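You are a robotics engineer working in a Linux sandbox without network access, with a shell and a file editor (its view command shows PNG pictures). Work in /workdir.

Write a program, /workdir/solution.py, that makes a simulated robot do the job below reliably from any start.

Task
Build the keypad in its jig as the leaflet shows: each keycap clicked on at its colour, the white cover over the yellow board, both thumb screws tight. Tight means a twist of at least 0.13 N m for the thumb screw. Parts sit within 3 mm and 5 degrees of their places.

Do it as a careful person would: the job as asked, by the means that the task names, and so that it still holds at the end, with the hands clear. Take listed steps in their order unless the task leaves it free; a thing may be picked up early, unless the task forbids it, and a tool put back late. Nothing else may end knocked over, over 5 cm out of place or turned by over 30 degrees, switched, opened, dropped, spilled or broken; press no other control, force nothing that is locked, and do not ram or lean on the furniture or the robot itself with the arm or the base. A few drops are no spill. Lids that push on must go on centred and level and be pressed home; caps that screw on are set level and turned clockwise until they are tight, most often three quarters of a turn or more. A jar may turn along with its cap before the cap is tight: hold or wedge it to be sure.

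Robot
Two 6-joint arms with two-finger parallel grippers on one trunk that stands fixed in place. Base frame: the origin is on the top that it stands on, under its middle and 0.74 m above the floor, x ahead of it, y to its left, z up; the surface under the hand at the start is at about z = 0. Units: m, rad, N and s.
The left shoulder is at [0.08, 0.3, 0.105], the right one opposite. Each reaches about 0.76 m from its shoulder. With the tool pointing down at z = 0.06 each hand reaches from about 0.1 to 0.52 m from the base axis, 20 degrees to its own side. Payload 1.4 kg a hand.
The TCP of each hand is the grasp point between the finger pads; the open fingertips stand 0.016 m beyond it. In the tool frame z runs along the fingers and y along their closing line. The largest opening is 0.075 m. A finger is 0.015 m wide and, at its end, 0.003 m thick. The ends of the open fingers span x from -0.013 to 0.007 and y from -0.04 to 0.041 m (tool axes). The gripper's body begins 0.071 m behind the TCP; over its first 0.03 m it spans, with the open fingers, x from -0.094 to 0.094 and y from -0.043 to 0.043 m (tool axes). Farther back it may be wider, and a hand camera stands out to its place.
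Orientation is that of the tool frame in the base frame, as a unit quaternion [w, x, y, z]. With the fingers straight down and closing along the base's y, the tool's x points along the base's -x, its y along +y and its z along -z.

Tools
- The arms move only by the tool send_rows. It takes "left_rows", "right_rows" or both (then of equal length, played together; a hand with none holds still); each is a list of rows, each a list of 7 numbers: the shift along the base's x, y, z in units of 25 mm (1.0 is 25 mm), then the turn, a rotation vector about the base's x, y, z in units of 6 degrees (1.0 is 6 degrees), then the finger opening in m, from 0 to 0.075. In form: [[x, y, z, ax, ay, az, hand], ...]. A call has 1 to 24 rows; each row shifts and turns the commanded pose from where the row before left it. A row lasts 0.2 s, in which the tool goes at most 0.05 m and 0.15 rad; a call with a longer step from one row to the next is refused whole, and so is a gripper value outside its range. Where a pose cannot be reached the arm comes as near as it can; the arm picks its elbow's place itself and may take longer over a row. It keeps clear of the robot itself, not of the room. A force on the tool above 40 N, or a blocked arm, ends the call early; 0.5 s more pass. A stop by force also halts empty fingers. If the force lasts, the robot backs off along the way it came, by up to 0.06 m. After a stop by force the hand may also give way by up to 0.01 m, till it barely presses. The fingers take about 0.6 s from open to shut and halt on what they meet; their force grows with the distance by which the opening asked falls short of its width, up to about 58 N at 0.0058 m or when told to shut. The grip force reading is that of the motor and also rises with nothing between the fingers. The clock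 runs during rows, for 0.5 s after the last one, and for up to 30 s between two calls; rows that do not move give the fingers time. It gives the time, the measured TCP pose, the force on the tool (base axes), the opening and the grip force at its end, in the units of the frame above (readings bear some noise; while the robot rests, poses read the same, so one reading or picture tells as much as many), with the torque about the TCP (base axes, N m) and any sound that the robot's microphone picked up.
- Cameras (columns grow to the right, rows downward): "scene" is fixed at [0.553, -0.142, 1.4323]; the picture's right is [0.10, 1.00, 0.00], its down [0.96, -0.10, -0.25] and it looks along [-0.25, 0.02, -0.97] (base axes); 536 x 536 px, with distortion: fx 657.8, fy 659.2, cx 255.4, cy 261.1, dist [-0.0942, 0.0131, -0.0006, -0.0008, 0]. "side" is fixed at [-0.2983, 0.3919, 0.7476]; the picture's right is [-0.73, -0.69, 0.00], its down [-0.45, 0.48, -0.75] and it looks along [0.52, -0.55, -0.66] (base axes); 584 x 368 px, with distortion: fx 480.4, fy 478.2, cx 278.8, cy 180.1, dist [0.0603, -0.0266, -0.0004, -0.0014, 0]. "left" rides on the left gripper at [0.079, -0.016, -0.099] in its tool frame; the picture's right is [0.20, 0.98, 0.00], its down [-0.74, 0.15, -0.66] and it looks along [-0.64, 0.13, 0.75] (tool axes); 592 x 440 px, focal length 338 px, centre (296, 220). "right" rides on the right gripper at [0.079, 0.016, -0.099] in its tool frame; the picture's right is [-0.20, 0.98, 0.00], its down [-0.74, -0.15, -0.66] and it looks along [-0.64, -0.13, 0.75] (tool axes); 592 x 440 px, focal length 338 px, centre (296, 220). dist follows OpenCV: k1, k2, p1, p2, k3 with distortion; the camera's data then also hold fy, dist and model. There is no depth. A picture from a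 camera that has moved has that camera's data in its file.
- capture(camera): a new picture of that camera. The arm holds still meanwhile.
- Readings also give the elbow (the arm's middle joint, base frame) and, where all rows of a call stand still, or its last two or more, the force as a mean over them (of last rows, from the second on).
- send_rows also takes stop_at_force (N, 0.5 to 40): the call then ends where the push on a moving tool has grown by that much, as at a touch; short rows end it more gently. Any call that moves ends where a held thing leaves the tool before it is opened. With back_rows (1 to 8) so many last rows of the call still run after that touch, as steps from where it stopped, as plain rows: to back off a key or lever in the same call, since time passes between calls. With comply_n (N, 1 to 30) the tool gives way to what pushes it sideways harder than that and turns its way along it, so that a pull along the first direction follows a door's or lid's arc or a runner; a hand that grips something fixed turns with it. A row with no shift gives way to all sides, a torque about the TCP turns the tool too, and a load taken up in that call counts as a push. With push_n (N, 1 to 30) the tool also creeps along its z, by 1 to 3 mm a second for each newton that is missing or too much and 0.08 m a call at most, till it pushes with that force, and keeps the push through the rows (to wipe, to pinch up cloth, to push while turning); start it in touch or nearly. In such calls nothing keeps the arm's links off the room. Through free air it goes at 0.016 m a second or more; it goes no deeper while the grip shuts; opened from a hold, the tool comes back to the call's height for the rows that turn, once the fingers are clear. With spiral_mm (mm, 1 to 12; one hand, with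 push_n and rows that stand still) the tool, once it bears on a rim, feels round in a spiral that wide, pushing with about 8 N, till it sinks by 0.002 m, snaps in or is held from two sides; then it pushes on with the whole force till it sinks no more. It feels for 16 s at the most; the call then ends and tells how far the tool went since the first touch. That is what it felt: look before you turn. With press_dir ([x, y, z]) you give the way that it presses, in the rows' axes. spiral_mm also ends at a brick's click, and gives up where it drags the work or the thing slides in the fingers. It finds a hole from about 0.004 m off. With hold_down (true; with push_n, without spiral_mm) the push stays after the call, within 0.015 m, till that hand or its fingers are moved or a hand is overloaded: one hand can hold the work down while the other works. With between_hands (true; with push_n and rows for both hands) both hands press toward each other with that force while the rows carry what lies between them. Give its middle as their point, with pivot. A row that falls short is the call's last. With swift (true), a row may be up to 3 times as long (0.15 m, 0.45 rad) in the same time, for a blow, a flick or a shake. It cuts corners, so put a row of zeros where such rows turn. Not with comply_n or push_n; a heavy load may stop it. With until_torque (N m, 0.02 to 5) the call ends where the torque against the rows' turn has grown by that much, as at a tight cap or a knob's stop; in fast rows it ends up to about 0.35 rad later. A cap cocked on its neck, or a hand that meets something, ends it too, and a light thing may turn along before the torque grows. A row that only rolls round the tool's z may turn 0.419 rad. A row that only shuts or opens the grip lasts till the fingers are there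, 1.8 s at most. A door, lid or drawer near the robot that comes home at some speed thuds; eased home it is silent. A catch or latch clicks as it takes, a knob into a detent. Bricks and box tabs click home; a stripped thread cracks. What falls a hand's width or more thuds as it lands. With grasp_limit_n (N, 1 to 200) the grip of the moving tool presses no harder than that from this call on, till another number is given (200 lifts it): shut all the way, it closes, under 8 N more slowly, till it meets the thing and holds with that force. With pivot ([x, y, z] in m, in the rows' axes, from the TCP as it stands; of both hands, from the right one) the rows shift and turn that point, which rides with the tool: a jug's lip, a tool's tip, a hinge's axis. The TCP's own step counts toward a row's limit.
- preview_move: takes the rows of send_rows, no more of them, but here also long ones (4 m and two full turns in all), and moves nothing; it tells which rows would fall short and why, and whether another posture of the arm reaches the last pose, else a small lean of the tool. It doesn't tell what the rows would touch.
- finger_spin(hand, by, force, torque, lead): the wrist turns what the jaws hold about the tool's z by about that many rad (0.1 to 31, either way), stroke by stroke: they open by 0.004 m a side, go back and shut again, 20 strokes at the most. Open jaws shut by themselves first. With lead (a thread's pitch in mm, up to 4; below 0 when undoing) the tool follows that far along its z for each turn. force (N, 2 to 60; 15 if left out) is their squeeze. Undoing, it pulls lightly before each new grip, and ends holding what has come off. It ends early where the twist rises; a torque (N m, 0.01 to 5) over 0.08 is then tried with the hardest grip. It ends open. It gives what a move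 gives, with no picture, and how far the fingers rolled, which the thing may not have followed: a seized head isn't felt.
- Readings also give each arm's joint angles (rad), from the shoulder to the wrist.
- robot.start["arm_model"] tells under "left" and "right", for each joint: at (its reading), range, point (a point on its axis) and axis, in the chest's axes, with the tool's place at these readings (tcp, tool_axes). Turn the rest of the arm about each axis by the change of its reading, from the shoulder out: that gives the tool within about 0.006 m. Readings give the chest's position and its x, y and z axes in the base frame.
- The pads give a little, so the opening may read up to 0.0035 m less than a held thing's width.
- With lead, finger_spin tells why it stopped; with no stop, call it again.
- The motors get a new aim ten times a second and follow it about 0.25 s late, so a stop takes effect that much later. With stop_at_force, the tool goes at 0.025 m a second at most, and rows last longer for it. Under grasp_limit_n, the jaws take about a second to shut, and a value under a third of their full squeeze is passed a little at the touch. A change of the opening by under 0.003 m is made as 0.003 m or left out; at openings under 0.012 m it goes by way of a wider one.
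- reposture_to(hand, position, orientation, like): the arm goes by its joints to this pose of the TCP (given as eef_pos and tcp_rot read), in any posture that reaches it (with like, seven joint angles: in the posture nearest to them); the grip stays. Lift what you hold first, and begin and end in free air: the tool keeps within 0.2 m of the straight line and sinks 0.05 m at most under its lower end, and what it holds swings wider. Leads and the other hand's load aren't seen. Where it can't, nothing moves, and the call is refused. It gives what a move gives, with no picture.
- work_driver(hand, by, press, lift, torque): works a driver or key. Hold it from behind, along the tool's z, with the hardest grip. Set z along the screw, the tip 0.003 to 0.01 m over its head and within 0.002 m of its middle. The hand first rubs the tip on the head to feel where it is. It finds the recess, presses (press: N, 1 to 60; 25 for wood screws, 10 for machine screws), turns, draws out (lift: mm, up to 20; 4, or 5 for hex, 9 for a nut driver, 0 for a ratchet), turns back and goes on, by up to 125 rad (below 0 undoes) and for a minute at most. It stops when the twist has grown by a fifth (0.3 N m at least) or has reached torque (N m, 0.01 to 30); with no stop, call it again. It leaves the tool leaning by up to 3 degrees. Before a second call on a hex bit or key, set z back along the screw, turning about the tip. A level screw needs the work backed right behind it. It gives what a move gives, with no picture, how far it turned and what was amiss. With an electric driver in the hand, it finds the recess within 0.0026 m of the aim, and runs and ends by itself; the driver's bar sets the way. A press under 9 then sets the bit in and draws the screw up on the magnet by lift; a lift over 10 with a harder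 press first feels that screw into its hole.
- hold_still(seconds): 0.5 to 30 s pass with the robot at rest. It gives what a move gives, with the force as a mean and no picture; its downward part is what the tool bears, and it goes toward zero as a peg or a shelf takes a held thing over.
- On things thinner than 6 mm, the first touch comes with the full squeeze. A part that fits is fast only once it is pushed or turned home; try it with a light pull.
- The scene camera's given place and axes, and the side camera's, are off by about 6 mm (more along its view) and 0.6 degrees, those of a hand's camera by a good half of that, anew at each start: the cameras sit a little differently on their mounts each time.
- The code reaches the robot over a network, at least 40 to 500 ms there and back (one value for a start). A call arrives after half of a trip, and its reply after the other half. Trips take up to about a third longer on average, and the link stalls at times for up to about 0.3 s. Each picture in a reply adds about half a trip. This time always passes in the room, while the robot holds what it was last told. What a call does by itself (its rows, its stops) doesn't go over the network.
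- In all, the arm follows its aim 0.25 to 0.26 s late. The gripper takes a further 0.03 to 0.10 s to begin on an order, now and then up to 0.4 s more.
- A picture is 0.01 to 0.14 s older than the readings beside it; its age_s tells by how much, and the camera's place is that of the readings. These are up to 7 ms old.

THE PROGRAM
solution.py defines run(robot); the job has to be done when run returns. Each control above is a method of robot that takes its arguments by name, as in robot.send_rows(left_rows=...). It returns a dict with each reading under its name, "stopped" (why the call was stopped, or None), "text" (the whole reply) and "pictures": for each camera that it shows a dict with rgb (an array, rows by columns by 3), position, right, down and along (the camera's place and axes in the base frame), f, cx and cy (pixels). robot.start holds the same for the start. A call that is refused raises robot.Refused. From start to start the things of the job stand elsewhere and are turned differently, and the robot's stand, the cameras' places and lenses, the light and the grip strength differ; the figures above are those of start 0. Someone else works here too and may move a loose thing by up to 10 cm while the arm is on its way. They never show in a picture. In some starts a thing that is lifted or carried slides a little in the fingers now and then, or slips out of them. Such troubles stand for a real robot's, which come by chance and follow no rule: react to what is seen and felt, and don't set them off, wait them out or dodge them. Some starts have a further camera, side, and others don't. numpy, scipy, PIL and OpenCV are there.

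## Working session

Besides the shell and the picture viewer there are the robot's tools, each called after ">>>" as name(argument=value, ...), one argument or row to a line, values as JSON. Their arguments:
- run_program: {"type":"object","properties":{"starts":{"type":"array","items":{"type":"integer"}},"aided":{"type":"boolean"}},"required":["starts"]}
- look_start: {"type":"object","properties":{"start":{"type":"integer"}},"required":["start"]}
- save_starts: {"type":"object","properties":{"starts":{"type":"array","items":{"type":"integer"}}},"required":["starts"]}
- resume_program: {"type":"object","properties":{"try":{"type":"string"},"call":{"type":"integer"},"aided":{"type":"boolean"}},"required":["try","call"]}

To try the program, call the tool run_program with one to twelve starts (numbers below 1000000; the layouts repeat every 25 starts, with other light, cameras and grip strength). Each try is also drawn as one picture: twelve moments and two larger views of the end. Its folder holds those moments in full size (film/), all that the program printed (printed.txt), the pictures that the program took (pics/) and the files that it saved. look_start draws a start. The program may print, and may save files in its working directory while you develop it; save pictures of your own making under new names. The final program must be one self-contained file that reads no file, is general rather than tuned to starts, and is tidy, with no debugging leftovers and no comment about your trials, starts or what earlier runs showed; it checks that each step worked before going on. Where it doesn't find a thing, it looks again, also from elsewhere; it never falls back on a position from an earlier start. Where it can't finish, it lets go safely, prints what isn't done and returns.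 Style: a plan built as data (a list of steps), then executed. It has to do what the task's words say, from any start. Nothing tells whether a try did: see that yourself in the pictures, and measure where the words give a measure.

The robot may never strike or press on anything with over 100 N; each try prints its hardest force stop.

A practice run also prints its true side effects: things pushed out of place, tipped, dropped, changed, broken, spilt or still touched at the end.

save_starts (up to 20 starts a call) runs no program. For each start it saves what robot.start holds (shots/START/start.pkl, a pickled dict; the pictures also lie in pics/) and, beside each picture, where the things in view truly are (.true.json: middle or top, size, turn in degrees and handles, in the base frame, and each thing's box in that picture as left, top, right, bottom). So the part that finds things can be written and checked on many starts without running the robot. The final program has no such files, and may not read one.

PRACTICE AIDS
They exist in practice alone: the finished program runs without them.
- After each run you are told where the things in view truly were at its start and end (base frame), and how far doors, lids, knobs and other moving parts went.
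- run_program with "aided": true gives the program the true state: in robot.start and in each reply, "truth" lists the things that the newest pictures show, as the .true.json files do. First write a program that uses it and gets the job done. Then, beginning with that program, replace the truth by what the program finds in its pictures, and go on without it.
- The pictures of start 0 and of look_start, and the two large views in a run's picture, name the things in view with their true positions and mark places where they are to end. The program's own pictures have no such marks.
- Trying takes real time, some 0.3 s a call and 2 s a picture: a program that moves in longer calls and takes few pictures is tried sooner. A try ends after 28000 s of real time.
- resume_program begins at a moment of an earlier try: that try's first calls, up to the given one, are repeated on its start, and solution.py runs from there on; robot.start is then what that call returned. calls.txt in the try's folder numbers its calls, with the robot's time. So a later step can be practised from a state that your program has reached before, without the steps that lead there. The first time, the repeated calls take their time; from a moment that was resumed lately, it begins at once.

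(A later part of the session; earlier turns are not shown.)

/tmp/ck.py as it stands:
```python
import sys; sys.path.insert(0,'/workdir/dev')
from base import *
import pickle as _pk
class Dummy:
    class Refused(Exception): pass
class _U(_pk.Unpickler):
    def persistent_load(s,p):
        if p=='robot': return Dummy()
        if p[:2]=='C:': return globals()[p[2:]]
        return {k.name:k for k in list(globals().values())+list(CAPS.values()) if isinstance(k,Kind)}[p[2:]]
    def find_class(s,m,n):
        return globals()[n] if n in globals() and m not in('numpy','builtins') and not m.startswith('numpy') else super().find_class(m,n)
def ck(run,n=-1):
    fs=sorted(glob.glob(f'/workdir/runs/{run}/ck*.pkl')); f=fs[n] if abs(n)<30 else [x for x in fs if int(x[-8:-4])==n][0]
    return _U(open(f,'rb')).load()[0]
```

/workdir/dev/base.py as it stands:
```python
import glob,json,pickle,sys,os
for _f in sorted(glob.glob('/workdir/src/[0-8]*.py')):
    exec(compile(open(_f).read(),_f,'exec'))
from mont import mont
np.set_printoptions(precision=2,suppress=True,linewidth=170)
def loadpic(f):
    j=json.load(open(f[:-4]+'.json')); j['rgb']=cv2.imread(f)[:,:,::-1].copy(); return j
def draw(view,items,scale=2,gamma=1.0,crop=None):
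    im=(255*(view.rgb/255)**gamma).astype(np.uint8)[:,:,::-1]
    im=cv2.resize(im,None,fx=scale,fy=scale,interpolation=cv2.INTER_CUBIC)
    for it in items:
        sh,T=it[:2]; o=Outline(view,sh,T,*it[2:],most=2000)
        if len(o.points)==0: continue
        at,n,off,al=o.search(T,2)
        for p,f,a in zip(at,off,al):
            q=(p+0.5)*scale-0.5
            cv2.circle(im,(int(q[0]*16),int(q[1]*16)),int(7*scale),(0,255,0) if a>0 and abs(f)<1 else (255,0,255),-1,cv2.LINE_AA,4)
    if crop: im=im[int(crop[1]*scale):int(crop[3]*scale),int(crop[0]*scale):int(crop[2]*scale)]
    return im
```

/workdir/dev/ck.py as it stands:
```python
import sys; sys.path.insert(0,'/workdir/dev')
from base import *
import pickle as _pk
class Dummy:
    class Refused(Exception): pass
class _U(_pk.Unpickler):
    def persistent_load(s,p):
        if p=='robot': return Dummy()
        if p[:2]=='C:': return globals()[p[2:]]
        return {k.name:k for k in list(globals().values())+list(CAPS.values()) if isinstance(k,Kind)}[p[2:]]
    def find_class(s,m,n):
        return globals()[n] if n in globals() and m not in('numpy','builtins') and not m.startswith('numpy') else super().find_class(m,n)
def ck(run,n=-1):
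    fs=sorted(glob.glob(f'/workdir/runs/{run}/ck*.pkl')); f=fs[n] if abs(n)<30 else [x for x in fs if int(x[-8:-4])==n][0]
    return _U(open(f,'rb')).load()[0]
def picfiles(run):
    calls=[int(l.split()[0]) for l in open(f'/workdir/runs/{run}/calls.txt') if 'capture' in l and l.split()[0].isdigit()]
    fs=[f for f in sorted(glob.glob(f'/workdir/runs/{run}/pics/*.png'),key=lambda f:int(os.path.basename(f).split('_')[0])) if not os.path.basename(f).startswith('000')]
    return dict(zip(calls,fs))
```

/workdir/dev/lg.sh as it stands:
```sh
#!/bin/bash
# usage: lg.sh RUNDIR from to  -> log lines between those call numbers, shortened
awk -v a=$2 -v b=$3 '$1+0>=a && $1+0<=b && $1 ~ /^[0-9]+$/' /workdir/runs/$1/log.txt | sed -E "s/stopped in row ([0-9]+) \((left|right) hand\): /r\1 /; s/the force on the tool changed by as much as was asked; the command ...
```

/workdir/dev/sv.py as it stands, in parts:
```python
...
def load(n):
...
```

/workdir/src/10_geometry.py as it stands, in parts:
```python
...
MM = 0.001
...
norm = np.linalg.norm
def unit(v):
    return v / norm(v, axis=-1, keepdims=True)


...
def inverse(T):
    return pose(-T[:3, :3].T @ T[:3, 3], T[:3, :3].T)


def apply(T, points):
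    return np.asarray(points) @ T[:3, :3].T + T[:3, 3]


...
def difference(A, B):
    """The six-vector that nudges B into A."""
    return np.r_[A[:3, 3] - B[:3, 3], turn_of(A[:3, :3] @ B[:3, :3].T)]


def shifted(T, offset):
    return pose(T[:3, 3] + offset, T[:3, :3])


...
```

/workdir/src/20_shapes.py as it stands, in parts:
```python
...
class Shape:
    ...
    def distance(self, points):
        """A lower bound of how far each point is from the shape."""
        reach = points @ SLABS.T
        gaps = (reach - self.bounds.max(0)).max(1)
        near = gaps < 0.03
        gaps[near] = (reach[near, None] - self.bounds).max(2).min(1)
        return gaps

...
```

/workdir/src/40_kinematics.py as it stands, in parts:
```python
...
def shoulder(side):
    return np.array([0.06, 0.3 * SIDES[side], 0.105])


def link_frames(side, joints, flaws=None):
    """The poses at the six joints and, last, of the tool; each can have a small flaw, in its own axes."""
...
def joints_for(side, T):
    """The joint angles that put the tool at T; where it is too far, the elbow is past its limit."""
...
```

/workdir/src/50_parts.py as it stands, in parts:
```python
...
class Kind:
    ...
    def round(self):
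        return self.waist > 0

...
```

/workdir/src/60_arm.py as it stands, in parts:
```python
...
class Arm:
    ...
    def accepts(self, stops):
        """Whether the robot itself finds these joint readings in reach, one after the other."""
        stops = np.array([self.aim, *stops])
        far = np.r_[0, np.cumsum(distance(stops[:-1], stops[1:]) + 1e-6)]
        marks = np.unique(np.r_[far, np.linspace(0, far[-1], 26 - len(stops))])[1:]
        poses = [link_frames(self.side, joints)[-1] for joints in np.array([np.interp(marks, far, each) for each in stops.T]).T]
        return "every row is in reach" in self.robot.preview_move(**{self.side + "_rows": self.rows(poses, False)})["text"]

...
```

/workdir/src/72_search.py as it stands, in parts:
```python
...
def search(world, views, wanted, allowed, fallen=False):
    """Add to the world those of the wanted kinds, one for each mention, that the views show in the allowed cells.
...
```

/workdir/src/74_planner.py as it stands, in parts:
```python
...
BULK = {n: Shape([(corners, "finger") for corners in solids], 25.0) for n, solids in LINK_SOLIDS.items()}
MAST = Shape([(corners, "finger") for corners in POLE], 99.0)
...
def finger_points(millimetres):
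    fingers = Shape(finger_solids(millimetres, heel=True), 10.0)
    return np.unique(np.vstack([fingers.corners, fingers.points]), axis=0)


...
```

```bash
cd /workdir; dev/lg.sh 035_start101 30 330 260 | grep -v -E "^ *[0-9]+ (look|gland)" | head -150
```

```text
 64 STOCK missing [] 
 64 CK cpu 23 clock 90.7
 64 STEP set the case into the jig
 64 pick case [106.1 145.3 0.0 yaw -153.5 tilt 0.0] left cost 0.1 lean -0
 70 {'left hand out of reach, approached as far as the arm can': "row 8 (row 8: the arm would meet the robot's body; short by 0.005 m and 0.0 rad)"}
 70 lowered [-0.2 1.1 12.6][ 0.4 -0.1 -0.3] [ 0.4 -0.1 0.5]
 73 TROUBLE the left arm does not get down to the case
 74 pick case [106.1 145.5 0.0 yaw -153.4 tilt 0.0] left cost 0.5 lean -10
 79 lowered [-1. 3.2 15.3][0.9 0.2 0.2] [-0.5 0.3 0.9]
 82 TROUBLE the left arm does not get down to the case
 83 pick case [105.9 145.2 0.0 yaw -153.5 tilt 0.0] left cost 0.9 lean -10
 88 lowered [-0.3 3.8 12.8][1.1 0. 0.5] [-0.3 -0.4 0. ]
 91 TROUBLE the left arm does not get down to the case
 92 pick case [105.7 145.3 0.0 yaw -153.7 tilt 0.0] left cost 1.1 lean -0
 97 lowered [-1.2 4.4 10.9][ 1.3 0.2 -0. ] [-0.7 0.6 0.8]
 99 {'left hand out of reach, approached as far as the arm can': "row 2 (row 2: the arm would meet the robot's body; short by 0.005 m and 0.0 rad)"}
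 100 TROUBLE the left arm does not get down to the case
 101 pick case [106.4 145.7 0.0 yaw -153.8 tilt 0.0] left cost 1.3 lean -10
 109 lowered [-3.1 7.2 18.7][1.9 0.7 0.2] [ 1. -0.7 0.1]
 112 TROUBLE the left arm does not get down to the case
 113 pick case [105.4 145.9 0.0 yaw -153.6 tilt 0.0] left cost 1.6 lean -20
 121 {'left hand out of reach, approached as far as the arm can': "row 7 (row 7: the arm would meet the robot's body; short by 0.005 m and 0.0 rad)"}
 121 lowered [-3.7 7.1 31.9][2.1 1. 0.1] [-0.4 0.2 0.6]
 122 {'left hand out of reach, approached as far as the arm can': "row 1 (row 1: the arm would meet the robot's body; short by 0.027 m and 0.035 rad)"}
 123 {'left hand out of reach, approached as far as the arm can': "row 1 (row 1: the arm would meet the robot's body; short by 0.025 m and 0.035 rad)"}
 124 {'left hand out of reach, approached as far as the arm can': "row 1 (row 1: the arm would meet the robot's body; short by 0.026 m and 0.035 rad)"}
 124 TROUBLE the left arm does not get down to the case
 125 {'left hand out of reach, approached as far as the arm can': "row 1 (row 1: the arm would meet the robot's body; short by 0.038 m and 0.035 rad)"}
 125 pick case [105.9 146.0 0.0 yaw -153.4 tilt 0.0] left cost 1.5 lean -0
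 126 preview left hand would fall short: row 23 (row 23: the arm would meet the robot's body; short by 0.009 m and 0.0 rad; no clear posture reaches the last pose from here; it does with the tool turned by [0.087, 0.244, 0.0] rad about the base axes)
 126 TROUBLE the left arm has no clear way
 127 {'left hand out of reach, approached as far as the arm can': "row 1 (row 1: the arm would meet the robot's body; short by 0.026 m and 0.0 rad)"}
 127 pick case [105.9 146.0 0.0 yaw -153.4 tilt 0.0] left cost 1.6 lean -0
 128 preview left hand would fall short: row 21, 22, 23 (row 21: the arm would meet the robot's body; short by 0.004 m and 0.0 rad; no clear posture reaches the last pose from here; it does with the tool turned by [0.244, 0.105, -0.017] rad about the base axes
 128 TROUBLE the left arm has no clear way
 129 {'left hand out of reach, approached as far as the arm can': "row 1 (row 1: the arm would meet the robot's body; short by 0.012 m and 0.0 rad)"}
 129 pick case [105.9 146.0 0.0 yaw -153.4 tilt 0.0] left cost 1.8 lean 10
 130 preview left hand would fall short: row 22, 23 (row 22: the arm would meet the robot's body; short by 0.009 m and 0.0 rad; no clear posture reaches the last pose from here; it does with the tool turned by [0.244, 0.105, 0.035] rad about the base axes)
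 130 TROUBLE the left arm has no clear way
 131 {'left hand out of reach, approached as far as the arm can': "row 1 (row 1: the arm would meet the robot's body; short by 0.037 m and 0.0 rad)"}
 131 pick case [105.9 146.0 0.0 yaw -153.4 tilt 0.0] left cost 1.9 lean -20
 132 preview left hand would fall short: row 20, 21, 22, 23 (row 20: the arm would meet the robot's body; short by 0.005 m and 0.0 rad; no clear posture reaches the last pose from here; it does with the tool turned by [0.227, 0.105, -0.105] rad about the base 
 132 TROUBLE the left arm has no clear way
 133 {'left hand out of reach, approached as far as the arm can': "row 1 (row 1: the arm would meet the robot's body; short by 0.029 m and 0.0 rad)"}
 133 pick case [105.9 146.0 0.0 yaw -153.4 tilt 0.0] left cost 2.0 lean 10
 134 preview left hand would fall short: row 1, 2, 21, 22, 23 (row 1: the arm would meet the robot's body; short by 0.003 m and 0.035 rad; no clear posture reaches the last pose from here; it does with the tool turned by [0.244, 0.105, 0.035] rad about the bas
 134 TROUBLE the left arm has no clear way
 135 {'left hand out of reach, approached as far as the arm can': "row 1 (row 1: the arm would meet the robot's body; short by 0.029 m and 0.0 rad)"}
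 135 pick case [105.9 146.0 0.0 yaw -153.4 tilt 0.0] left cost 2.0 lean -10
 136 preview left hand would fall short: row 22, 23 (row 22: the arm would meet the robot's body; short by 0.005 m and 0.0 rad; no clear posture reaches the last pose from here; it does with the tool turned by [0.227, 0.105, -0.052] rad about the base axes)
 136 TROUBLE the left arm has no clear way
 137 {'left hand out of reach, approached as far as the arm can': "row 1 (row 1: the arm would meet the robot's body; short by 0.028 m and 0.0 rad)"}
 137 pick case [105.9 146.0 0.0 yaw -153.4 tilt 0.0] left cost 2.3 lean -20
 138 preview left hand would fall short: row 23 (row 23: the arm would meet the robot's body; short by 0.004 m and 0.0 rad; no clear posture reaches the last pose from here; it does with the tool turned by [0.227, 0.105, -0.105] rad about the base axes)
 138 TROUBLE the left arm has no clear way
 139 {'left hand out of reach, approached as far as the arm can': "row 1 (row 1: the arm would meet the robot's body; short by 0.029 m and 0.0 rad)"}
 139 pick case [105.9 146.0 0.0 yaw -153.4 tilt 0.0] left cost 2.3 lean 10
 140 preview left hand would fall short: row 22, 23 (row 22: the arm would meet the robot's body; short by 0.004 m and 0.0 rad; no clear posture reaches the last pose from here; it does with the tool turned by [0.244, 0.105, 0.035] rad about the base axes)
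 140 TROUBLE the left arm has no clear way
 141 {'left hand out of reach, approached as far as the arm can': "row 1 (row 1: the arm would meet the robot's body; short by 0.028 m and 0.017 rad)"}
 141 pick case [105.9 146.0 0.0 yaw -153.4 tilt 0.0] left cost 2.9 lean -28
 143 {'left hand out of reach, approached as far as the arm can': "row 1 (row 1: the arm would meet the robot's body; short by 0.027 m and 0.052 rad)"}
 145 {'left hand out of reach, approached as far as the arm can': "row 1 (row 1: the arm would meet the robot's body; short by 0.027 m and 0.14 rad)"}
 147 {'left hand out of reach, approached as far as the arm can': "row 1 (row 1: the arm would meet the robot's body; short by 0.027 m and 0.14 rad)"}
 149 {'left hand out of reach, approached as far as the arm can': "row 2 (row 2: the arm would meet the robot's body; short by 0.005 m and 0.0 rad)"}
 149 lowered [-4.3 5.2 11.6][ 5.2 -6.5 0.4] [ 0.4 -0.1 0.1]
 150 {'left hand out of reach, approached as far as the arm can': "row 1 (row 1: the arm would meet the robot's body; short by 0.011 m and 0.14 rad)"}
 151 {'left hand out of reach, approached as far as the arm can': "row 1 (row 1: the arm would meet the robot's body; short by 0.011 m and 0.122 rad)"}
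 152 {'left hand out of reach, approached as far as the arm can': "row 1 (row 1: the arm would meet the robot's body; short by 0.01 m and 0.122 rad)"}
 152 TROUBLE the left arm does not get down to the case
 153 {'left hand out of reach, approached as far as the arm can': "row 1 (row 1: the arm would meet the robot's body; short by 0.009 m and 0.087 rad)"}
 153 pick case [105.8 145.9 0.0 yaw -153.7 tilt 0.0] left cost 2.9 lean -20
 154 preview left hand would fall short: row 22, 23 (row 22: the arm would meet the robot's body; short by 0.003 m and 0.0 rad; no clear posture reaches the last pose from here; it does with the tool turned by [0.227, 0.105, -0.087] rad about the base axes)
 154 TROUBLE the left arm has no clear way
 155 {'left hand out of reach, approached as far as the arm can': "row 1 (row 1: the arm would meet the robot's body; short by 0.028 m and 0.0 rad)"}
 155 pick case [105.8 145.9 0.0 yaw -153.7 tilt 0.0] left cost 0.2 lean 0
 156 preview left hand would fall short: row 23 (row 23: the arm would meet the robot's body; short by 0.022 m and 0.0 rad; no clear posture reaches the last pose from here; it does with the tool turned by [0.087, 0.244, 0.0] rad about the base axes)
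 156 TROUBLE the left arm has no clear way
 157 {'left hand out of reach, approached as far as the arm can': "row 1 (row 1: the arm would meet the robot's body; short by 0.028 m and 0.0 rad)"}
 157 pick case [105.8 145.9 0.0 yaw -153.7 tilt 0.0] left cost 3.1 lean -20
 159 {'left hand out of reach, approached as far as the arm can': "row 1 (row 1: the arm would meet the robot's body; short by 0.03 m and 0.017 rad)"}
 161 {'left hand out of reach, approached as far as the arm can': "row 1 (row 1: the arm would meet the robot's body; short by 0.027 m and 0.017 rad)"}
 163 {'left hand out of reach, approached as far as the arm can': "row 1 (row 1: the arm would meet the robot's body; short by 0.028 m and 0.017 rad)"}
 165 {'left hand out of reach, approached as far as the arm can': "row 2 (row 2: the arm would meet the robot's body; short by 0.005 m and 0.0 rad)"}
 165 lowered [-51.8 -18.2 11.3][1.6 0.7 0.5] [ 0.3 -0.4 0.6]
 166 {'left hand out of reach, approached as far as the arm can': "row 1 (row 1: the arm would meet the robot's body; short by 0.047 m and 0.035 rad)"}
 167 {'left hand out of reach, approached as far as the arm can': "row 1 (row 1: the arm would meet the robot's body; short by 0.046 m and 0.035 rad)"}
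 168 {'left hand out of reach, approached as far as the arm can': "row 1 (row 1: the arm would meet the robot's body; short by 0.047 m and 0.035 rad)"}
 168 TROUBLE the left arm does not get down to the case
 169 {'left hand out of reach, approached as far as the arm can': "row 1 (row 1: the arm would meet the robot's body; short by 0.029 m and 0.017 rad)"}
 169 pick case [105.6 145.8 0.0 yaw -153.7 tilt 0.0] left cost 0.5 lean 10
 170 preview left hand would fall short: row 23 (row 23: the arm would meet the robot's body; short by 0.021 m and 0.0 rad; no clear posture reaches the last pose from here; it does with the tool turned by [-0.105, 0.244, 0.0] rad about the base axes)
 170 TROUBLE the left arm has no clear way
 171 {'left hand out of reach, approached as far as the arm can': "row 1 (row 1: the arm would meet the robot's body; short by 0.029 m and 0.0 rad)"}
 171 pick case [105.6 145.8 0.0 yaw -153.7 tilt 0.0] left cost 3.2 lean -28
 172 preview left hand would fall short: row 17, 18, 19, 20, 21, 22, 23 (row 17: the arm would meet the robot's body; short by 0.003 m and 0.0 rad; no clear posture reaches the last pose from here; it does with the tool turned by [0.209, 0.087, -0.14] rad abou
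 172 TROUBLE the left arm has no clear way
 173 {'left hand out of reach, approached as far as the arm can': "row 1 (row 1: the arm would meet the robot's body; short by 0.029 m and 0.0 rad)"}
 173 pick case [105.6 145.8 0.0 yaw -153.7 tilt 0.0] left cost 0.6 lean -10
 174 preview left hand would fall short: row 23 (row 23: the arm would meet the robot's body; short by 0.023 m and 0.0 rad; no clear posture reaches the last pose from here; it does with the tool turned by [0.087, 0.244, 0.035] rad about the base axes)
 174 TROUBLE the left arm has no clear way
 175 {'left hand out of reach, approached as far as the arm can': "row 1 (row 1: the arm would meet the robot's body; short by 0.028 m and 0.0 rad)"}
 175 pick case [105.6 145.8 0.0 yaw -153.7 tilt 0.0] left cost 0.6 lean 0
 176 preview left hand would fall short: row 23 (row 23: the arm would meet the robot's body; short by 0.016 m and 0.0 rad; no clear posture reaches the last pose from here; it does with the tool turned by [0.087, 0.244, 0.0] rad about the base axes)
 176 TROUBLE the left arm has no clear way
 177 {'left hand out of reach, approached as far as the arm can': "row 1 (row 1: the arm would meet the robot's body; short by 0.028 m and 0.0 rad)"}
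 177 pick case [105.6 145.8 0.0 yaw -153.7 tilt 0.0] left cost 0.9 lean 10
 178 preview left hand would fall short: row 23 (row 23: the arm would meet the robot's body; short by 0.022 m and 0.0 rad; no clear posture reaches the last pose from here; it does with the tool turned by [0.087, 0.244, -0.035] rad about the base axes)
 178 TROUBLE the left arm has no clear way
 179 {'left hand out of reach, approached as far as the arm can': "row 1 (row 1: the arm would meet the robot's body; short by 0.028 m and 0.0 rad)"}
 179 pick case [105.6 145.8 0.0 yaw -153.7 tilt 0.0] left cost 3.6 lean -28
 180 preview left hand would fall short: row 23 (row 23: the arm would meet the robot's body; short by 0.005 m and 0.0 rad; no clear posture reaches the last pose from here; it does with the tool turned by [0.209, 0.087, -0.122] rad about the base axes)
 180 TROUBLE the left arm has no clear way
 181 {'left hand out of reach, approached as far as the arm can': "row 1 (row 1: the arm would meet the robot's body; short by 0.028 m and 0.0 rad)"}
 181 pick case [105.6 145.8 0.0 yaw -153.7 tilt 0.0] left cost 3.0 lean 20
 182 preview left hand would fall short: row 6, 7, 20, 21, 22, 23 (row 6: the arm would meet the robot's body; short by 0.003 m and 0.035 rad; no clear posture reaches the last pose from here; it does with the tool turned by [0.227, 0.105, 0.087] rad about the
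 182 TROUBLE the left arm has no clear way
 183 {'left hand out of reach, approached as far as the arm can': "row 1 (row 1: the arm would meet the robot's body; short by 0.029 m and 0.0 rad)"}
 183 pick case [105.6 145.8 0.0 yaw -153.7 tilt 0.0] left cost 1.3 lean -10
 184 preview left hand would fall short: row 23 (row 23: the arm would meet the robot's body; short by 0.014 m and 0.0 rad; no clear posture reaches the last pose from here; it does with the tool turned by [0.087, 0.244, 0.035] rad about the base axes)
 184 TROUBLE the left arm has no clear way
 185 {'left hand out of reach, approached as far as the arm can': "row 1 (row 1: the arm would meet the robot's body; short by 0.029 m and 0.0 rad)"}
 185 pick case [105.6 145.8 0.0 yaw -153.7 tilt 0.0] left cost 1.5 lean 20
 186 preview left hand would fall short: row 23 (row 23: the arm would meet the robot's body; short by 0.024 m and 0.0 rad; no clear posture reaches the last pose from here; it does with the tool turned by [-0.105, 0.244, 0.0] rad about the base axes)
 186 TROUBLE the left arm has no clear way
 187 {'left hand out of reach, approached as far as the arm can': "row 1 (row 1: the arm would meet the robot's body; short by 0.028 m and 0.0 rad)"}
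 187 pick case [105.6 145.8 0.0 yaw -153.7 tilt 0.0] left cost 4.2 lean -28
 188 preview left hand would fall short: row 20, 21, 22, 23 (row 20: the arm would meet the robot's body; short by 0.006 m and 0.0 rad; no clear posture reaches the last pose from here; it does with the tool turned by [0.209, 0.087, -0.122] rad about the base 
 188 TROUBLE the left arm has no clear way
 189 {'left hand out of reach, approached as far as the arm can': "row 1 (row 1: the arm would meet the robot's body; short by 0.028 m and 0.0 rad)"}
 189 pick case [105.6 145.8 0.0 yaw -153.7 tilt 0.0] left cost 1.6 lean 0
 191 {'left hand out of reach, approached as far as the arm can': "row 1 (row 1: the arm would meet the robot's body; short by 0.018 m and 0.0 rad)"}
 192 {'left hand out of reach, approached as far as the arm can': "row 1 (row 1: the arm would meet the robot's body; short by 0.045 m and 0.035 rad)"}
 194 {'stopped': "r1 the arm was blocked (hand on the robot's body); the commanded pose is now the measured one", 'left hand out of reach, approached as far as the arm can': "row 1 (row 1: the arm would meet the robot's body; short by 0.003 m and 0.087 rad)"}
 194 TROUBLE the left arm stopped: r1 the arm was blocked (hand on the robot's body); the commanded pose is now the measured one
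 195 pick case [105.6 145.8 0.0 yaw -153.7 tilt 0.0] left cost 1.6 lean 0
 202 lowered [ 0.6 0.5 -1.3][-0.2 0.3 0.5] [-0.6 0.5 0.7]
 205 grip [ 0.3 0.7 -1.2][ 0. -0.2 0.5] 0.0555
 205 put case [100.0 510.0 0.0 yaw 15.0 tilt 0.0] 0.0 cost 0.4 tool x [0.96, 0.27, 0.0]
 210 {'stopped': "r5 FORCE"}
 211 contact [ 0.3 -1.4 1.1][-0.3 -0.2 -0. ] [ 1.2 -0.2 1.4]
 212 SEATED case 0.0
 214 pick case [100.2 508.5 0.0 yaw 15.0 tilt 0.0] left cost 0.0 lean 0
 220 lowered [-0. -0.1 0.1][ 0.1 -0.2 0.1] [ 0.1 0. -0.2]
 223 grip [ 0.1 0.7 -0.4][ 0. 0.5 -0.3] 0.0553
 223 put case [289.1 20.2 8.0 yaw -90.0 tilt 0.0] 0.008 cost 1.4 tool x [0.0, 1.0, -0.01]
 226 {'stopped': 'r5 the held thing left the tool; the commanded pose is now the measured one'}
 226 TROUBLE the case slipped out of the fingers
 226 forget case
 267 STOCK missing ['case'] 
```

View /workdir/shots/1/pics/000_scene.png

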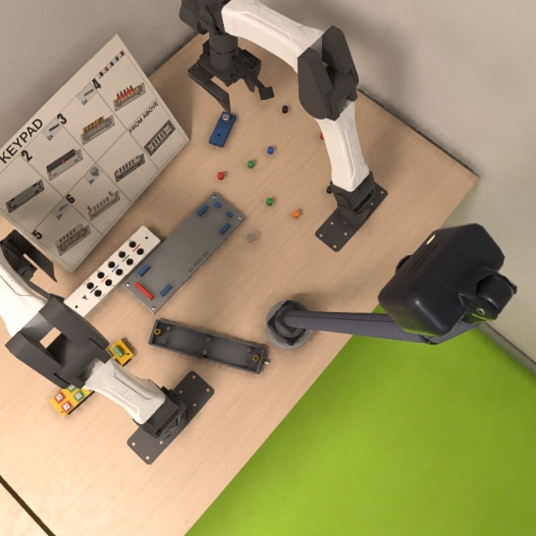

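```bash
cd /workdir; cat dev/keep.py | head -60; ls runs/029*; cd dev; cat > /tmp/a.py <<'E'
from ck import *
R=_pk.load(open('/workdir/runs/035_start101/rec.pkl','rb')) if False else None
import pickle
R=pickle.load(open('/workdir/runs/035_start101/rec.pkl','rb'))
np.set_printoptions(precision=1,suppress=True,linewidth=200)
for r in R:
    if 64<r['call']<206:
        A=link_frames(r['side'],r['aim'])[-1]; Q=link_frames(r['side'],r['q'])[-1]
        d=difference(Q,A)
        print(r['call'],'aim',A[:3,3]*1e3,'x',A[:3,0].round(2).tolist(),'off',d[:3]*1e3,np.degrees(d[3:]),'q',np.degrees(r['q']).round())
E
PYTHONPATH=. python3 /tmp/a.py
```

```text
def run(robot):
    import pickle
    rng=np.random.default_rng(int(abs(robot.start['left_eef_pos'][0])*1e4))
    arms=[Arm(robot,s) for s in SIDES]; out=[]
    for arm in arms:
        arm.opening=0.031
        arm.go(lookout(arm,np.degrees(arm.joints[0])*SIDES[arm.side]))
    for arm in arms:
        arm.go(lookout(arm,-30)); arm.go(lookout(arm,0))
    for arm in arms:
        k=0
        while k<400:
            target=np.zeros(3) if k%3 else shoulder(arm.side)*(1,1,0)
            a=rng.uniform(-np.pi,np.pi); r=rng.uniform(0.05,0.17); z=rng.uniform(0.02,0.10) if rng.random()<0.6 else 0.023
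            lean=np.radians(rng.uniform(-45,45))*(rng.random()<0.7)
            F=flat(target[0]+r*np.cos(a),target[1]+r*np.sin(a),rng.uniform(-np.pi,np.pi),z)@pose(rotation=turn((0,lean,0))@DOWN)
            if F[0,3]<-0.08: continue
            d=np.array([np.cos(a),np.sin(a),0]) if rng.random()<0.7 else unit(np.array([np.cos(a),np.sin(a),2.5]))
            line=[shifted(F,d*0.006*i) for i in range(17,-1,-1)]
            J=joints_for(arm.side,np.array(line))
            ok=slack(J)>0.01
            if not ok[:10].all() or abs(np.diff(J[:10],axis=0)).max()>0.3: continue
            poses=[link_frames(arm.side,arm.aim+(J[0]-arm.aim)*(i+1)/6)[-1] for i in range(6)]+line
            try: t=robot.preview_move(**{arm.side+'_rows':arm.rows(poses,False)})['text']
            except robot.Refused as e: t='REF '+str(e)
            out.append((arm.side,k%3>0,poses,t)); k+=1
    pickle.dump(out,open('keep.pkl','wb'))
calls.txt
film
film.png
keep.pkl
pics
printed.txt
solution.pyTraceback (most recent call last):
  File "/tmp/a.py", line 1, in <module>
    from ck import *
  File "/tmp/ck.py", line 2, in <module>
    from base import *
  File "/workdir/dev/base.py", line 3, in <module>
    exec(compile(open(_f).read(),_f,'exec'))
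    ~~~~^^^^^^^^^^^^^^^^^^^^^^^^^^^^^^^^^^^^
  File "/workdir/src/00_head.py", line 7, in <module>
    import cv2
ModuleNotFoundError: No module named 'cv2'
```

>>> run_program(
  starts=[0,3],
  aided=true,
)

```text
start 0: the program ran to its end; ended at 212 s after 1376 calls; force stops 0; side effects: none; picture: runs/036_start0/film.png
truly, at the start (base frame, m): grey keypad case middle [0.152, -0.003, 0.016], turned 98.0 degrees; yellow keypad board middle [0.274, 0.174, 0.019], turned -94.0 degrees; white keypad cover middle [0.471, 0.225, 0.011], turned 29.0 degrees; red keycap middle [0.161, -0.446, 0.008], turned -144.0 degrees; red keycap middle [0.241, -0.195, 0.008], turned -109.0 degrees; green keycap middle [0.301, -0.306, 0.008], turned -171.0 degrees; green keycap middle [0.229, -0.357, 0.008], turned -108.0 degrees; blue keycap middle [0.228, -0.473, 0.008], turned 93.0 degrees; blue keycap middle [0.336, -0.391, 0.008], turned -92.0 degrees; orange keycap middle [0.237, -0.293, 0.008], turned 78.0 degrees; orange keycap middle [0.275, -0.534, 0.008], turned 47.0 degrees; black keycap middle [0.239, -0.396, 0.008], turned 169.0 degrees; black keycap middle [0.201, -0.437, 0.008], turned 121.0 degrees; thumb screw middle [0.412, -0.399, 0.017], turned -105.0 degrees; thumb screw middle [0.401, -0.441, 0.017], turned -105.0 degrees; board rest middle [0.274, 0.174, 0.007], turned -94.0 degrees
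truly, at the end (base frame, m): grey keypad case middle [0.152, -0.003, 0.016], turned 98.0 degrees; yellow keypad board middle [0.274, 0.174, 0.019], turned -94.0 degrees; white keypad cover middle [0.471, 0.225, 0.011], turned 29.0 degrees; red keycap middle [0.161, -0.446, 0.008], turned -144.0 degrees; red keycap middle [0.241, -0.195, 0.008], turned -109.0 degrees; green keycap middle [0.301, -0.306, 0.008], turned -171.0 degrees; green keycap middle [0.229, -0.357, 0.008], turned -108.0 degrees; blue keycap middle [0.228, -0.473, 0.008], turned 93.0 degrees; blue keycap middle [0.336, -0.391, 0.008], turned -92.0 degrees; orange keycap middle [0.237, -0.293, 0.008], turned 78.0 degrees; orange keycap middle [0.275, -0.534, 0.008], turned 47.0 degrees; black keycap middle [0.239, -0.396, 0.008], turned 169.0 degrees; black keycap middle [0.201, -0.437, 0.008], turned 121.0 degrees; thumb screw middle [0.412, -0.399, 0.017], turned -105.0 degrees; thumb screw middle [0.401, -0.441, 0.017], turned -105.0 degrees; board rest middle [0.274, 0.174, 0.007], turned -94.0 degrees
time 732.5513255596161

start 3: the program ran to its end; ended at 601 s after 1376 calls; force stops 0; side effects: none; picture: runs/036_start3/film.png
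truly, at the start (base frame, m): grey keypad case middle [0.234, 0.172, 0.016], turned -92.0 degrees; yellow keypad board middle [0.237, 0.449, 0.019], turned -119.0 degrees; white keypad cover middle [0.461, 0.549, 0.011], turned 32.0 degrees; red keycap middle [0.28, -0.227, 0.008], turned -9.0 degrees; red keycap middle [0.356, -0.015, 0.008], turned 10.0 degrees; green keycap middle [0.169, 0.076, 0.008], turned -54.0 degrees; green keycap middle [0.284, -0.117, 0.008], turned 125.0 degrees; blue keycap middle [0.378, -0.183, 0.008], turned 89.0 degrees; blue keycap middle [0.176, -0.071, 0.008], turned -88.0 degrees; orange keycap middle [0.392, 0.024, 0.008], turned -122.0 degrees; orange keycap middle [0.208, -0.193, 0.008], turned 24.0 degrees; black keycap middle [0.231, -0.112, 0.008], turned -87.0 degrees; black keycap middle [0.337, -0.261, 0.008], turned 104.0 degrees; thumb screw middle [0.509, -0.124, 0.013], turned -97.0 degrees; thumb screw middle [0.458, -0.076, 0.013], turned -175.0 degrees; leaflet middle [0.586, 0.165, 0.133], turned -89.0 degrees
truly, at the end (base frame, m): grey keypad case middle [0.234, 0.172, 0.016], turned -92.0 degrees; yellow keypad board middle [0.237, 0.449, 0.019], turned -119.0 degrees; white keypad cover middle [0.461, 0.549, 0.011], turned 32.0 degrees; red keycap middle [0.28, -0.227, 0.008], turned -9.0 degrees; red keycap middle [0.356, -0.015, 0.008], turned 10.0 degrees; green keycap middle [0.169, 0.076, 0.008], turned -54.0 degrees; green keycap middle [0.284, -0.117, 0.008], turned 125.0 degrees; blue keycap middle [0.378, -0.183, 0.008], turned 89.0 degrees; blue keycap middle [0.176, -0.071, 0.008], turned -88.0 degrees; orange keycap middle [0.392, 0.024, 0.008], turned -122.0 degrees; orange keycap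 middle [0.208, -0.193, 0.008], turned 24.0 degrees; black keycap middle [0.231, -0.112, 0.008], turned -87.0 degrees; black keycap middle [0.337, -0.261, 0.008], turned 104.0 degrees; thumb screw middle [0.509, -0.124, 0.013], turned -97.0 degrees; thumb screw middle [0.458, -0.076, 0.013], turned -175.0 degrees; board rest middle [0.237, 0.449, 0.007], turned -119.0 degrees
time 978.5249490737915
```

```bash
cd /workdir/dev; cat > _a.py <<'E'
from ck import *
import pickle,re
from collections import Counter
np.set_printoptions(precision=1,suppress=True,linewidth=200)
D=[]
for r in ('036_start0','036_start3'): D+=pickle.load(open(f'/workdir/runs/{r}/keep.pkl','rb'))
def rows(t):
    if 'every row' in t: return []
    m=re.search(r'row ([\d, ]+) \(',t); return [int(x) for x in m.group(1).split(',')] if m else None
print(Counter(re.sub(r'[-\d.]+(, [-\d.]+)*','N',t)[:230] for *_,t,_ in D).most_common(12))
print('opening in rows matters:',Counter((op,(rows(t)==rows(t2))) for s,o,op,p,t,t2 in D if t2))
for s,o,op,p,t,t2 in D[:25]: print(s,o,op,rows(t),rows(t2), re.findall(r'\(row \d+: [^;]*;[^;)]*',t))
E
python3 _a.py
```

```text
[('every row is in reach', 703), ("left hand would fall short: row N (row N: the arm would meet the robot's body; short by N m and N rad; no clear posture reaches the last pose from here)", 511), ("right hand would fall short: row N (row N: the arm would meet the robot's body; short by N m and N rad; no clear posture reaches the last pose from here)", 445), ("right hand would fall short: row N (row N: the arm would meet the robot's body; short by N m and N rad; no clear posture reaches the last pose from here; it does with the tool turned by [N] rad about the base axes)", 330), ("left hand would fall short: row N (row N: the arm would meet the robot's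 body; short by N m and N rad; no clear posture reaches the last pose from here; it does with the tool turned by [N] rad about the base axes)", 280), ("right hand would fall short: row N (row N: the arm would meet the robot's body; short by N m and N rad; another posture of the arm reaches the last pose)", 55), ("left hand would fall short: row N (row N: the arm would meet the robot's body; short by N m and N rad; another posture of the arm reaches the last pose)", 49), ('right hand would fall short: row N (row N: the arm would meet the other arm; short by N m and N rad; another posture of the arm reaches the last pose)', 5), ('left hand would fall short: row N (row N: joint N at its end (N is at the shoulder); short by N m and N rad; no clear posture reaches the last pose from here; it does with the tool turned by [N] rad about the base axes)', 4), ('right hand would fall short: row N (row N: joint N at its end (N is at the shoulder); short by N m and N rad; no clear posture reaches the last pose from here; it does with the tool turned by [N] rad about the base axes)', 4), ('left hand would fall short: row N (row N: the arm would meet the other arm; short by N m and N rad; no clear posture reaches the last pose from here)', 3), ('left hand would fall short: row N (row N: the arm would meet the other arm; short by N m and N rad; another posture of the arm reaches the last pose)', 3)]
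opening in rows matters: Counter({(0.072, True): 160, (0.024, True): 160})
left False 0.072 [] [] []
left True 0.072 [16, 17, 18, 19, 20, 21, 22, 23, 24] [16, 17, 18, 19, 20, 21, 22, 23, 24] ["(row 16: the arm would meet the robot's body; short by 0.005 m and 0.0 rad"]
left True 0.072 [13, 14, 15, 16, 17, 18, 19, 20, 21, 22, 23, 24] [13, 14, 15, 16, 17, 18, 19, 20, 21, 22, 23, 24] ["(row 13: the arm would meet the robot's body; short by 0.005 m and 0.0 rad"]
left True 0.072 [14, 15, 16, 17, 18, 19, 20, 21, 22, 23, 24] [14, 15, 16, 17, 18, 19, 20, 21, 22, 23, 24] ["(row 14: the arm would meet the robot's body; short by 0.007 m and 0.0 rad"]
left False 0.072 [6, 7, 8, 9, 10, 11, 12, 13, 14, 15, 16, 17, 18, 19, 20, 21, 22, 23, 24] [6, 7, 8, 9, 10, 11, 12, 13, 14, 15, 16, 17, 18, 19, 20, 21, 22, 23, 24] ['(row 6: the arm would meet the other arm; short by 0.025 m and 0.035 rad']
left True 0.072 [5, 6, 7, 8, 9, 10, 11, 12, 13, 14, 15, 16, 17, 18, 19, 20, 21, 22, 23, 24] [5, 6, 7, 8, 9, 10, 11, 12, 13, 14, 15, 16, 17, 18, 19, 20, 21, 22, 23, 24] ["(row 5: the arm would meet the robot's body; short by 0.008 m and 0.14 rad"]
left True 0.072 [6, 7, 8, 9, 10, 11, 23, 24] [6, 7, 8, 9, 10, 11, 23, 24] ["(row 6: the arm would meet the robot's body; short by 0.057 m and 0.035 rad"]
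left True 0.072 [16, 17, 18, 19, 20, 21, 22, 23, 24] [16, 17, 18, 19, 20, 21, 22, 23, 24] ["(row 16: the arm would meet the robot's body; short by 0.007 m and 0.0 rad"]
left False 0.072 [4, 5, 6, 7, 8, 9, 10, 11, 12, 13, 14, 15, 16, 17, 18, 19, 20, 21, 22, 23, 24] [4, 5, 6, 7, 8, 9, 10, 11, 12, 13, 14, 15, 16, 17, 18, 19, 20, 21, 22, 23, 24] ["(row 4: the arm would meet the robot's body; short by 0.036 m and 0.035 rad"]
left True 0.072 [] [] []
left True 0.072 [21, 22, 23, 24] [21, 22, 23, 24] ["(row 21: the arm would meet the robot's body; short by 0.007 m and 0.0 rad"]
left True 0.072 [] [] []
left False 0.072 [6, 7, 8, 9, 10, 11, 12, 13, 14, 15, 16, 17, 18, 19, 20, 21, 22, 23, 24] [6, 7, 8, 9, 10, 11, 12, 13, 14, 15, 16, 17, 18, 19, 20, 21, 22, 23, 24] ["(row 6: the arm would meet the robot's body; short by 0.009 m and 0.017 rad"]
left True 0.072 [14, 15, 16, 17, 18, 19, 20, 21, 22, 23, 24] [14, 15, 16, 17, 18, 19, 20, 21, 22, 23, 24] ["(row 14: the arm would meet the robot's body; short by 0.006 m and 0.0 rad"]
left True 0.072 [9, 10, 11, 12, 13, 14, 15, 16, 17, 18, 19, 20, 21, 22, 23, 24] [9, 10, 11, 12, 13, 14, 15, 16, 17, 18, 19, 20, 21, 22, 23, 24] ["(row 9: the arm would meet the robot's body; short by 0.004 m and 0.0 rad"]
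left True 0.072 [6, 7, 8, 9, 10, 11, 12, 13, 14, 15, 16, 17, 18, 19, 20, 21, 22, 23, 24] [6, 7, 8, 9, 10, 11, 12, 13, 14, 15, 16, 17, 18, 19, 20, 21, 22, 23, 24] ["(row 6: the arm would meet the robot's body; short by 0.02 m and 0.122 rad"]
left False 0.072 [6, 7, 8, 9, 10, 11, 12, 13, 14, 15, 16, 17, 18, 19, 20, 21, 22, 23, 24] [6, 7, 8, 9, 10, 11, 12, 13, 14, 15, 16, 17, 18, 19, 20, 21, 22, 23, 24] ["(row 6: the arm would meet the robot's body; short by 0.016 m and 0.035 rad"]
left True 0.072 [16, 17, 18, 19, 20, 21, 22, 23, 24] [16, 17, 18, 19, 20, 21, 22, 23, 24] ["(row 16: the arm would meet the robot's body; short by 0.008 m and 0.0 rad"]
left True 0.072 [] [] []
left True 0.072 [16, 17, 18, 19, 20, 21, 22, 23, 24] [16, 17, 18, 19, 20, 21, 22, 23, 24] ["(row 16: the arm would meet the robot's body; short by 0.008 m and 0.0 rad"]
left False 0.072 [22, 23, 24] [22, 23, 24] ["(row 22: the arm would meet the robot's body; short by 0.005 m and 0.0 rad"]
left True 0.072 [9, 10, 11, 12, 13, 14, 15, 16, 17, 18, 19, 20, 21, 22, 23, 24] [9, 10, 11, 12, 13, 14, 15, 16, 17, 18, 19, 20, 21, 22, 23, 24] ["(row 9: the arm would meet the robot's body; short by 0.006 m and 0.0 rad"]
left True 0.072 [] [] []
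left True 0.072 [19, 20, 21, 22, 23, 24] [19, 20, 21, 22, 23, 24] ["(row 19: the arm would meet the robot's body; short by 0.005 m and 0.0 rad"]
left False 0.072 [6, 7, 8, 9, 10, 11, 12, 13, 14, 15, 16, 17, 18, 19, 20, 21, 22, 23, 24] [6, 7, 8, 9, 10, 11, 12, 13, 14, 15, 16, 17, 18, 19, 20, 21, 22, 23, 24] ['(row 6: the arm would meet the other arm; short by 0.073 m and 0.14 rad']
```

```bash
cd /workdir/dev; cat > keepdata.py <<'E'
from ck import *
import pickle,re
np.set_printoptions(precision=1,suppress=True,linewidth=200)
D=[]
for r in ('036_start0','036_start3'): D+=pickle.load(open(f'/workdir/runs/{r}/keep.pkl','rb'))
D+=[(s,not o,0.031,p,t,None) for s,o,p,t in pickle.load(open(glob.glob('/workdir/runs/029*/keep.pkl')[0],'rb'))]
B=[];FREE=[]
for s,own,op,p,t,_ in D:
    if 'every row' in t: FREE+=[(s,own,op,p[-1]),(s,own,op,p[-6])]; continue
    m=re.search(r'row ([\d, ]+) \(row (\d+): ([^;]*); short by ([\d.]+) m and ([\d.]+)',t)
    if not m or 'body' not in m.group(3): continue
    n=int(m.group(2)); sh=float(m.group(4))
    if n<9 or sh>0.012 or float(m.group(5))>0: continue
    d=unit(p[n-2][:3,3]-p[n-1][:3,3]); B.append((s,own,op,shifted(p[n-1],d*sh),d))
    if n>11: FREE.append((s,own,op,p[n-5]))
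E
cat > _a.py <<'E'
from keepdata import *
print(len(B),len(FREE))
def feats(s,op,T):
    q=joints_for(s,T); F=link_frames(s,q); fing=apply(T,finger_points(round(op/MM))); body=apply(T,BULK[6].points)
    sh=shoulder(s)*(1,1,0)
    def dist(p,b): return norm(b.clip(0),axis=1).min()*1e3
    pole=lambda p: dist(p,np.c_[norm(p[:,:2],axis=1)-0.048,p[:,2]-0.036])
    plate=lambda p: dist(p,abs(p-sh)-(0.038,0.102,0.006))
    cyl=lambda p: dist(p,np.c_[norm(p[:,:2]-sh[:2],axis=1)-0.036,p[:,2]-0.137])
    up=lambda p: BULK[2].distance(apply(inverse(F[2]),p)).min()*1e3
    wr=np.vstack([apply(F[4],BULK[4].points)])
    return np.array([pole(fing),pole(body),plate(fing),plate(body),cyl(fing),cyl(body),up(fing),up(body),MAST.distance(np.vstack([fing,body,wr])).min()*1e3])
names='poleF poleB plateF plateB cylF cylB upF upB mast'.split()
X=np.array([feats(s,op,T) for s,o,op,T,d in B]); Y=np.array([feats(s,op,T) for s,o,op,T in FREE])
ops=np.array([b[2] for b in B]); own=np.array([b[1] for b in B])
k=X[:,:8].argmin(1)
for i,n in enumerate(names[:8]):
  for op in (0.024,0.031,0.072):
    m=(k==i)&(ops==op)
    if m.any(): print(n,op,m.sum(),np.percentile(X[m,i],[0,5,25,50,75,95,100]))
print('free min pct'); 
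for i,n in enumerate(names): print(n,np.percentile(Y[:,i],[0,0.3,1,3,10]))
E
python3 _a.py
```

```text
1301 3040
poleF 0.024 37 [ 0.   2.5 11.1 18.9 38.1 59.3 89.4]
poleF 0.031 91 [ 0.   7.2 10.5 18.1 43.7 63.  88.4]
poleF 0.072 54 [  7.5   8.2  13.2  21.1  46.3  78.4 107.7]
poleB 0.024 19 [  0.    0.    7.   17.6  36.9  69.  135.9]
poleB 0.031 29 [  0.    0.   12.4  18.6  41.7  65.6 109.4]
poleB 0.072 9 [ 0.   5.  18.8 24.7 42.5 57.8 58.4]
plateF 0.024 26 [ 0.   0.   6.1 11.2 17.  20.6 22.3]
plateF 0.031 6 [ 4.6  5.3  8.  13.1 20.1 22.1 22.3]
plateF 0.072 80 [ 0.   0.8  6.6 12.3 18.8 26.7 29.5]
plateB 0.024 13 [ 0.   0.   6.4 13.1 15.4 25.9 29. ]
plateB 0.031 2 [2.6 2.7 2.7 2.7 2.7 2.8 2.8]
plateB 0.072 7 [ 0.   0.   2.   6.1 20.1 22.4 22.7]
cylB 0.024 6 [0.  0.  0.  1.3 3.2 6.9 8. ]
cylB 0.031 3 [0.  0.  0.  0.  3.8 6.9 7.7]
cylB 0.072 10 [ 0.   0.   3.3 13.9 14.3 15.  15. ]
upF 0.024 6 [ 4.9  5.7  8.3  9.   9.5 25.3 30.5]
upF 0.031 1 [32.1 32.1 32.1 32.1 32.1 32.1 32.1]
upF 0.072 84 [ 1.8  3.9  8.4 10.6 14.4 29.6 32.1]
upB 0.024 391 [-25.6 -19.6  -9.4  -1.5   5.8  16.2  50.6]
upB 0.031 144 [-26.6 -19.9  -7.    0.6   7.5  26.5  71.4]
upB 0.072 283 [-27.2 -19.9  -3.    3.1  10.3  24.6  76.6]
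free min pct
poleF [ 1.4  9.7 14.8 22.7 39.3]
poleB [ 0.   3.6 15.4 33.9 50.1]
plateF [ 0.   5.9 11.3 20.  32.4]
plateB [ 0.   6.5 18.1 38.  62.7]
cylF [13.5 21.9 26.3 31.3 41.9]
cylB [ 0.   0.   0.   4.1 16.7]
upF [ 1.4  6.2  9.7 14.  21.9]
upB [-26.8 -22.9 -16.4  -8.9   1.5]
mast [-31.2 -20.3 -16.1 -11.4   0.9]
```

```bash
cd /workdir/dev; cat >> _a.py <<'E'
m=(X[:,:8].min(1)>28)
print(m.sum(),'unexplained; mast',np.percentile(X[m,8],[0,5,25,50,75,95,100]))
for i in np.flatnonzero(m&(X[:,8]>20))[:25]:
    s,o,op,T,d=B[i]; print(s,o,op,T[:3,3]*1e3,np.degrees(joints_for(s,T)).round(),X[i])
try:
    import matplotlib; print('mpl')
except Exception as e: print(e)
try:
    import torch; print('torch')
except Exception as e: print(e)
E
python3 _a.py | tail -30
```

```text
poleB [ 0.   3.6 15.4 33.9 50.1]
plateF [ 0.   5.9 11.3 20.  32.4]
plateB [ 0.   6.5 18.1 38.  62.7]
cylF [13.5 21.9 26.3 31.3 41.9]
cylB [ 0.   0.   0.   4.1 16.7]
upF [ 1.4  6.2  9.7 14.  21.9]
upB [-26.8 -22.9 -16.4  -8.9   1.5]
mast [-31.2 -20.3 -16.1 -11.4   0.9]
125 unexplained; mast [-21.  -18.3 -12.6  -6.4  -0.7 226.2 343.2]
left True 0.072 [ 72.3 145.8  56. ] [-69. -25. 140.  65.  -0. -79.] [ 81.3 102.9  36.6 110.   51.3  48.8  30.5  30.3  43.9]
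left True 0.072 [ 55.4 117.5  20. ] [-59. -14. 148.  49.  21. -79.] [49.7 76.6 32.9 46.5 74.4 62.2 32.1 33.  31. ]
left True 0.072 [194.7 171.2  46.5] [-81. -12. 144.  56. -27.  73.] [96.8 90.4 48.5 52.9 76.  65.8 39.1 32.9 30.2]
left True 0.072 [ 50.8 494.1  20. ] [ 76. -20. 147.  51.  -5. 110.] [372.  348.1  48.8  64.7  78.8  51.3  38.8  28.  333.4]
left True 0.024 [175.2 157.8  20. ] [-88. -15. 151.  47. -26.  82.] [93.8 55.5 41.2 29.  92.7 52.4 45.7 31.1 30.8]
right True 0.072 [ 102.4 -130.7   20. ] [ 91. -19. 145.  54.   0. -91.] [54.2 47.8 28.8 74.  73.8 62.6 32.6 33.3 29.3]
right True 0.072 [ 124.1 -413.2   75.3] [-73. -25. 135.  70.  -0.  40.] [353.3 313.7  53.1 129.3  44.6  37.2  30.3  30.6 259.6]
right False 0.024 [ -3.7 179.2 136.9] [ 108.   39.   54.   81.   16. -111.] [143.4 135.9 348.8 316.9 387.7 339.1 216.8 173.2  30.7]
right True 0.024 [  77.3 -429.1   62.8] [-109.   -4.  132.   73.  -13.   31.] [369.6 351.6  42.6 102.5  73.6  54.8  37.5  29.9 317.2]
left True 0.072 [105.3 127.6  20. ] [-90. -19. 145.  54.  -0.  95.] [55.6 48.2 32.1 74.  77.1 62.6 37.  30.3 30.8]
left True 0.072 [-72.6 410.8  48. ] [ 96.  -6. 143.  60. -32.  60.] [327.6 327.6  37.1  40.   60.9  57.3  30.1  31.2 317. ]
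left True 0.072 [  7.5 165.2  63.7] [-101.  -25.  137.   65.   -3.  -54.] [ 82.2  94.3  41.3 116.8  44.5  40.8  30.2  30.1  30. ]
left True 0.072 [ 71.6 129.8  20. ] [-99. -20. 145.  55.   3.  91.] [51.9 51.1 29.5 74.1 70.5 60.5 30.3 32.3 28.5]
left True 0.024 [ 92.3 419.6  54. ] [104.  -8. 136.  70.  13. -34.] [361.9 343.1  31.6  89.7  62.3  45.4  30.5  31.1 304.3]
right True 0.072 [  55.1 -470.    39.7] [-137.   -6.  146.   57.  -32.   61.] [342.2 313.4  32.   48.2  57.9  53.   31.6  31.4 312. ]
right True 0.072 [ -13.  -439.2   53.6] [-74.   3. 137.  68.  29. -43.] [349.8 352.4  37.4  47.2  55.9  55.8  30.2  30.6 343.2]
right False 0.072 [  43.6 -157.4   75.3] [111. -23. 134.  69.   0. -54.] [ 83.3 101.7  53.1 129.3  44.3  43.8  30.1  33.1  30.1]
right True 0.024 [  88.8 -172.    68.5] [ 47.  -4. 131.  74. -15.  33.] [129.4 126.9  47.2 117.8  71.6  57.5  41.   30.6  92.6]
right True 0.031 [  62.9 -164.7   71.7] [ 73. -26. 136.  69.  -0.  54.] [111.2 112.2  51.4 125.7  52.6  34.2  32.1  33.4  51.5]
No module named 'matplotlib'
No module named 'torch'
```

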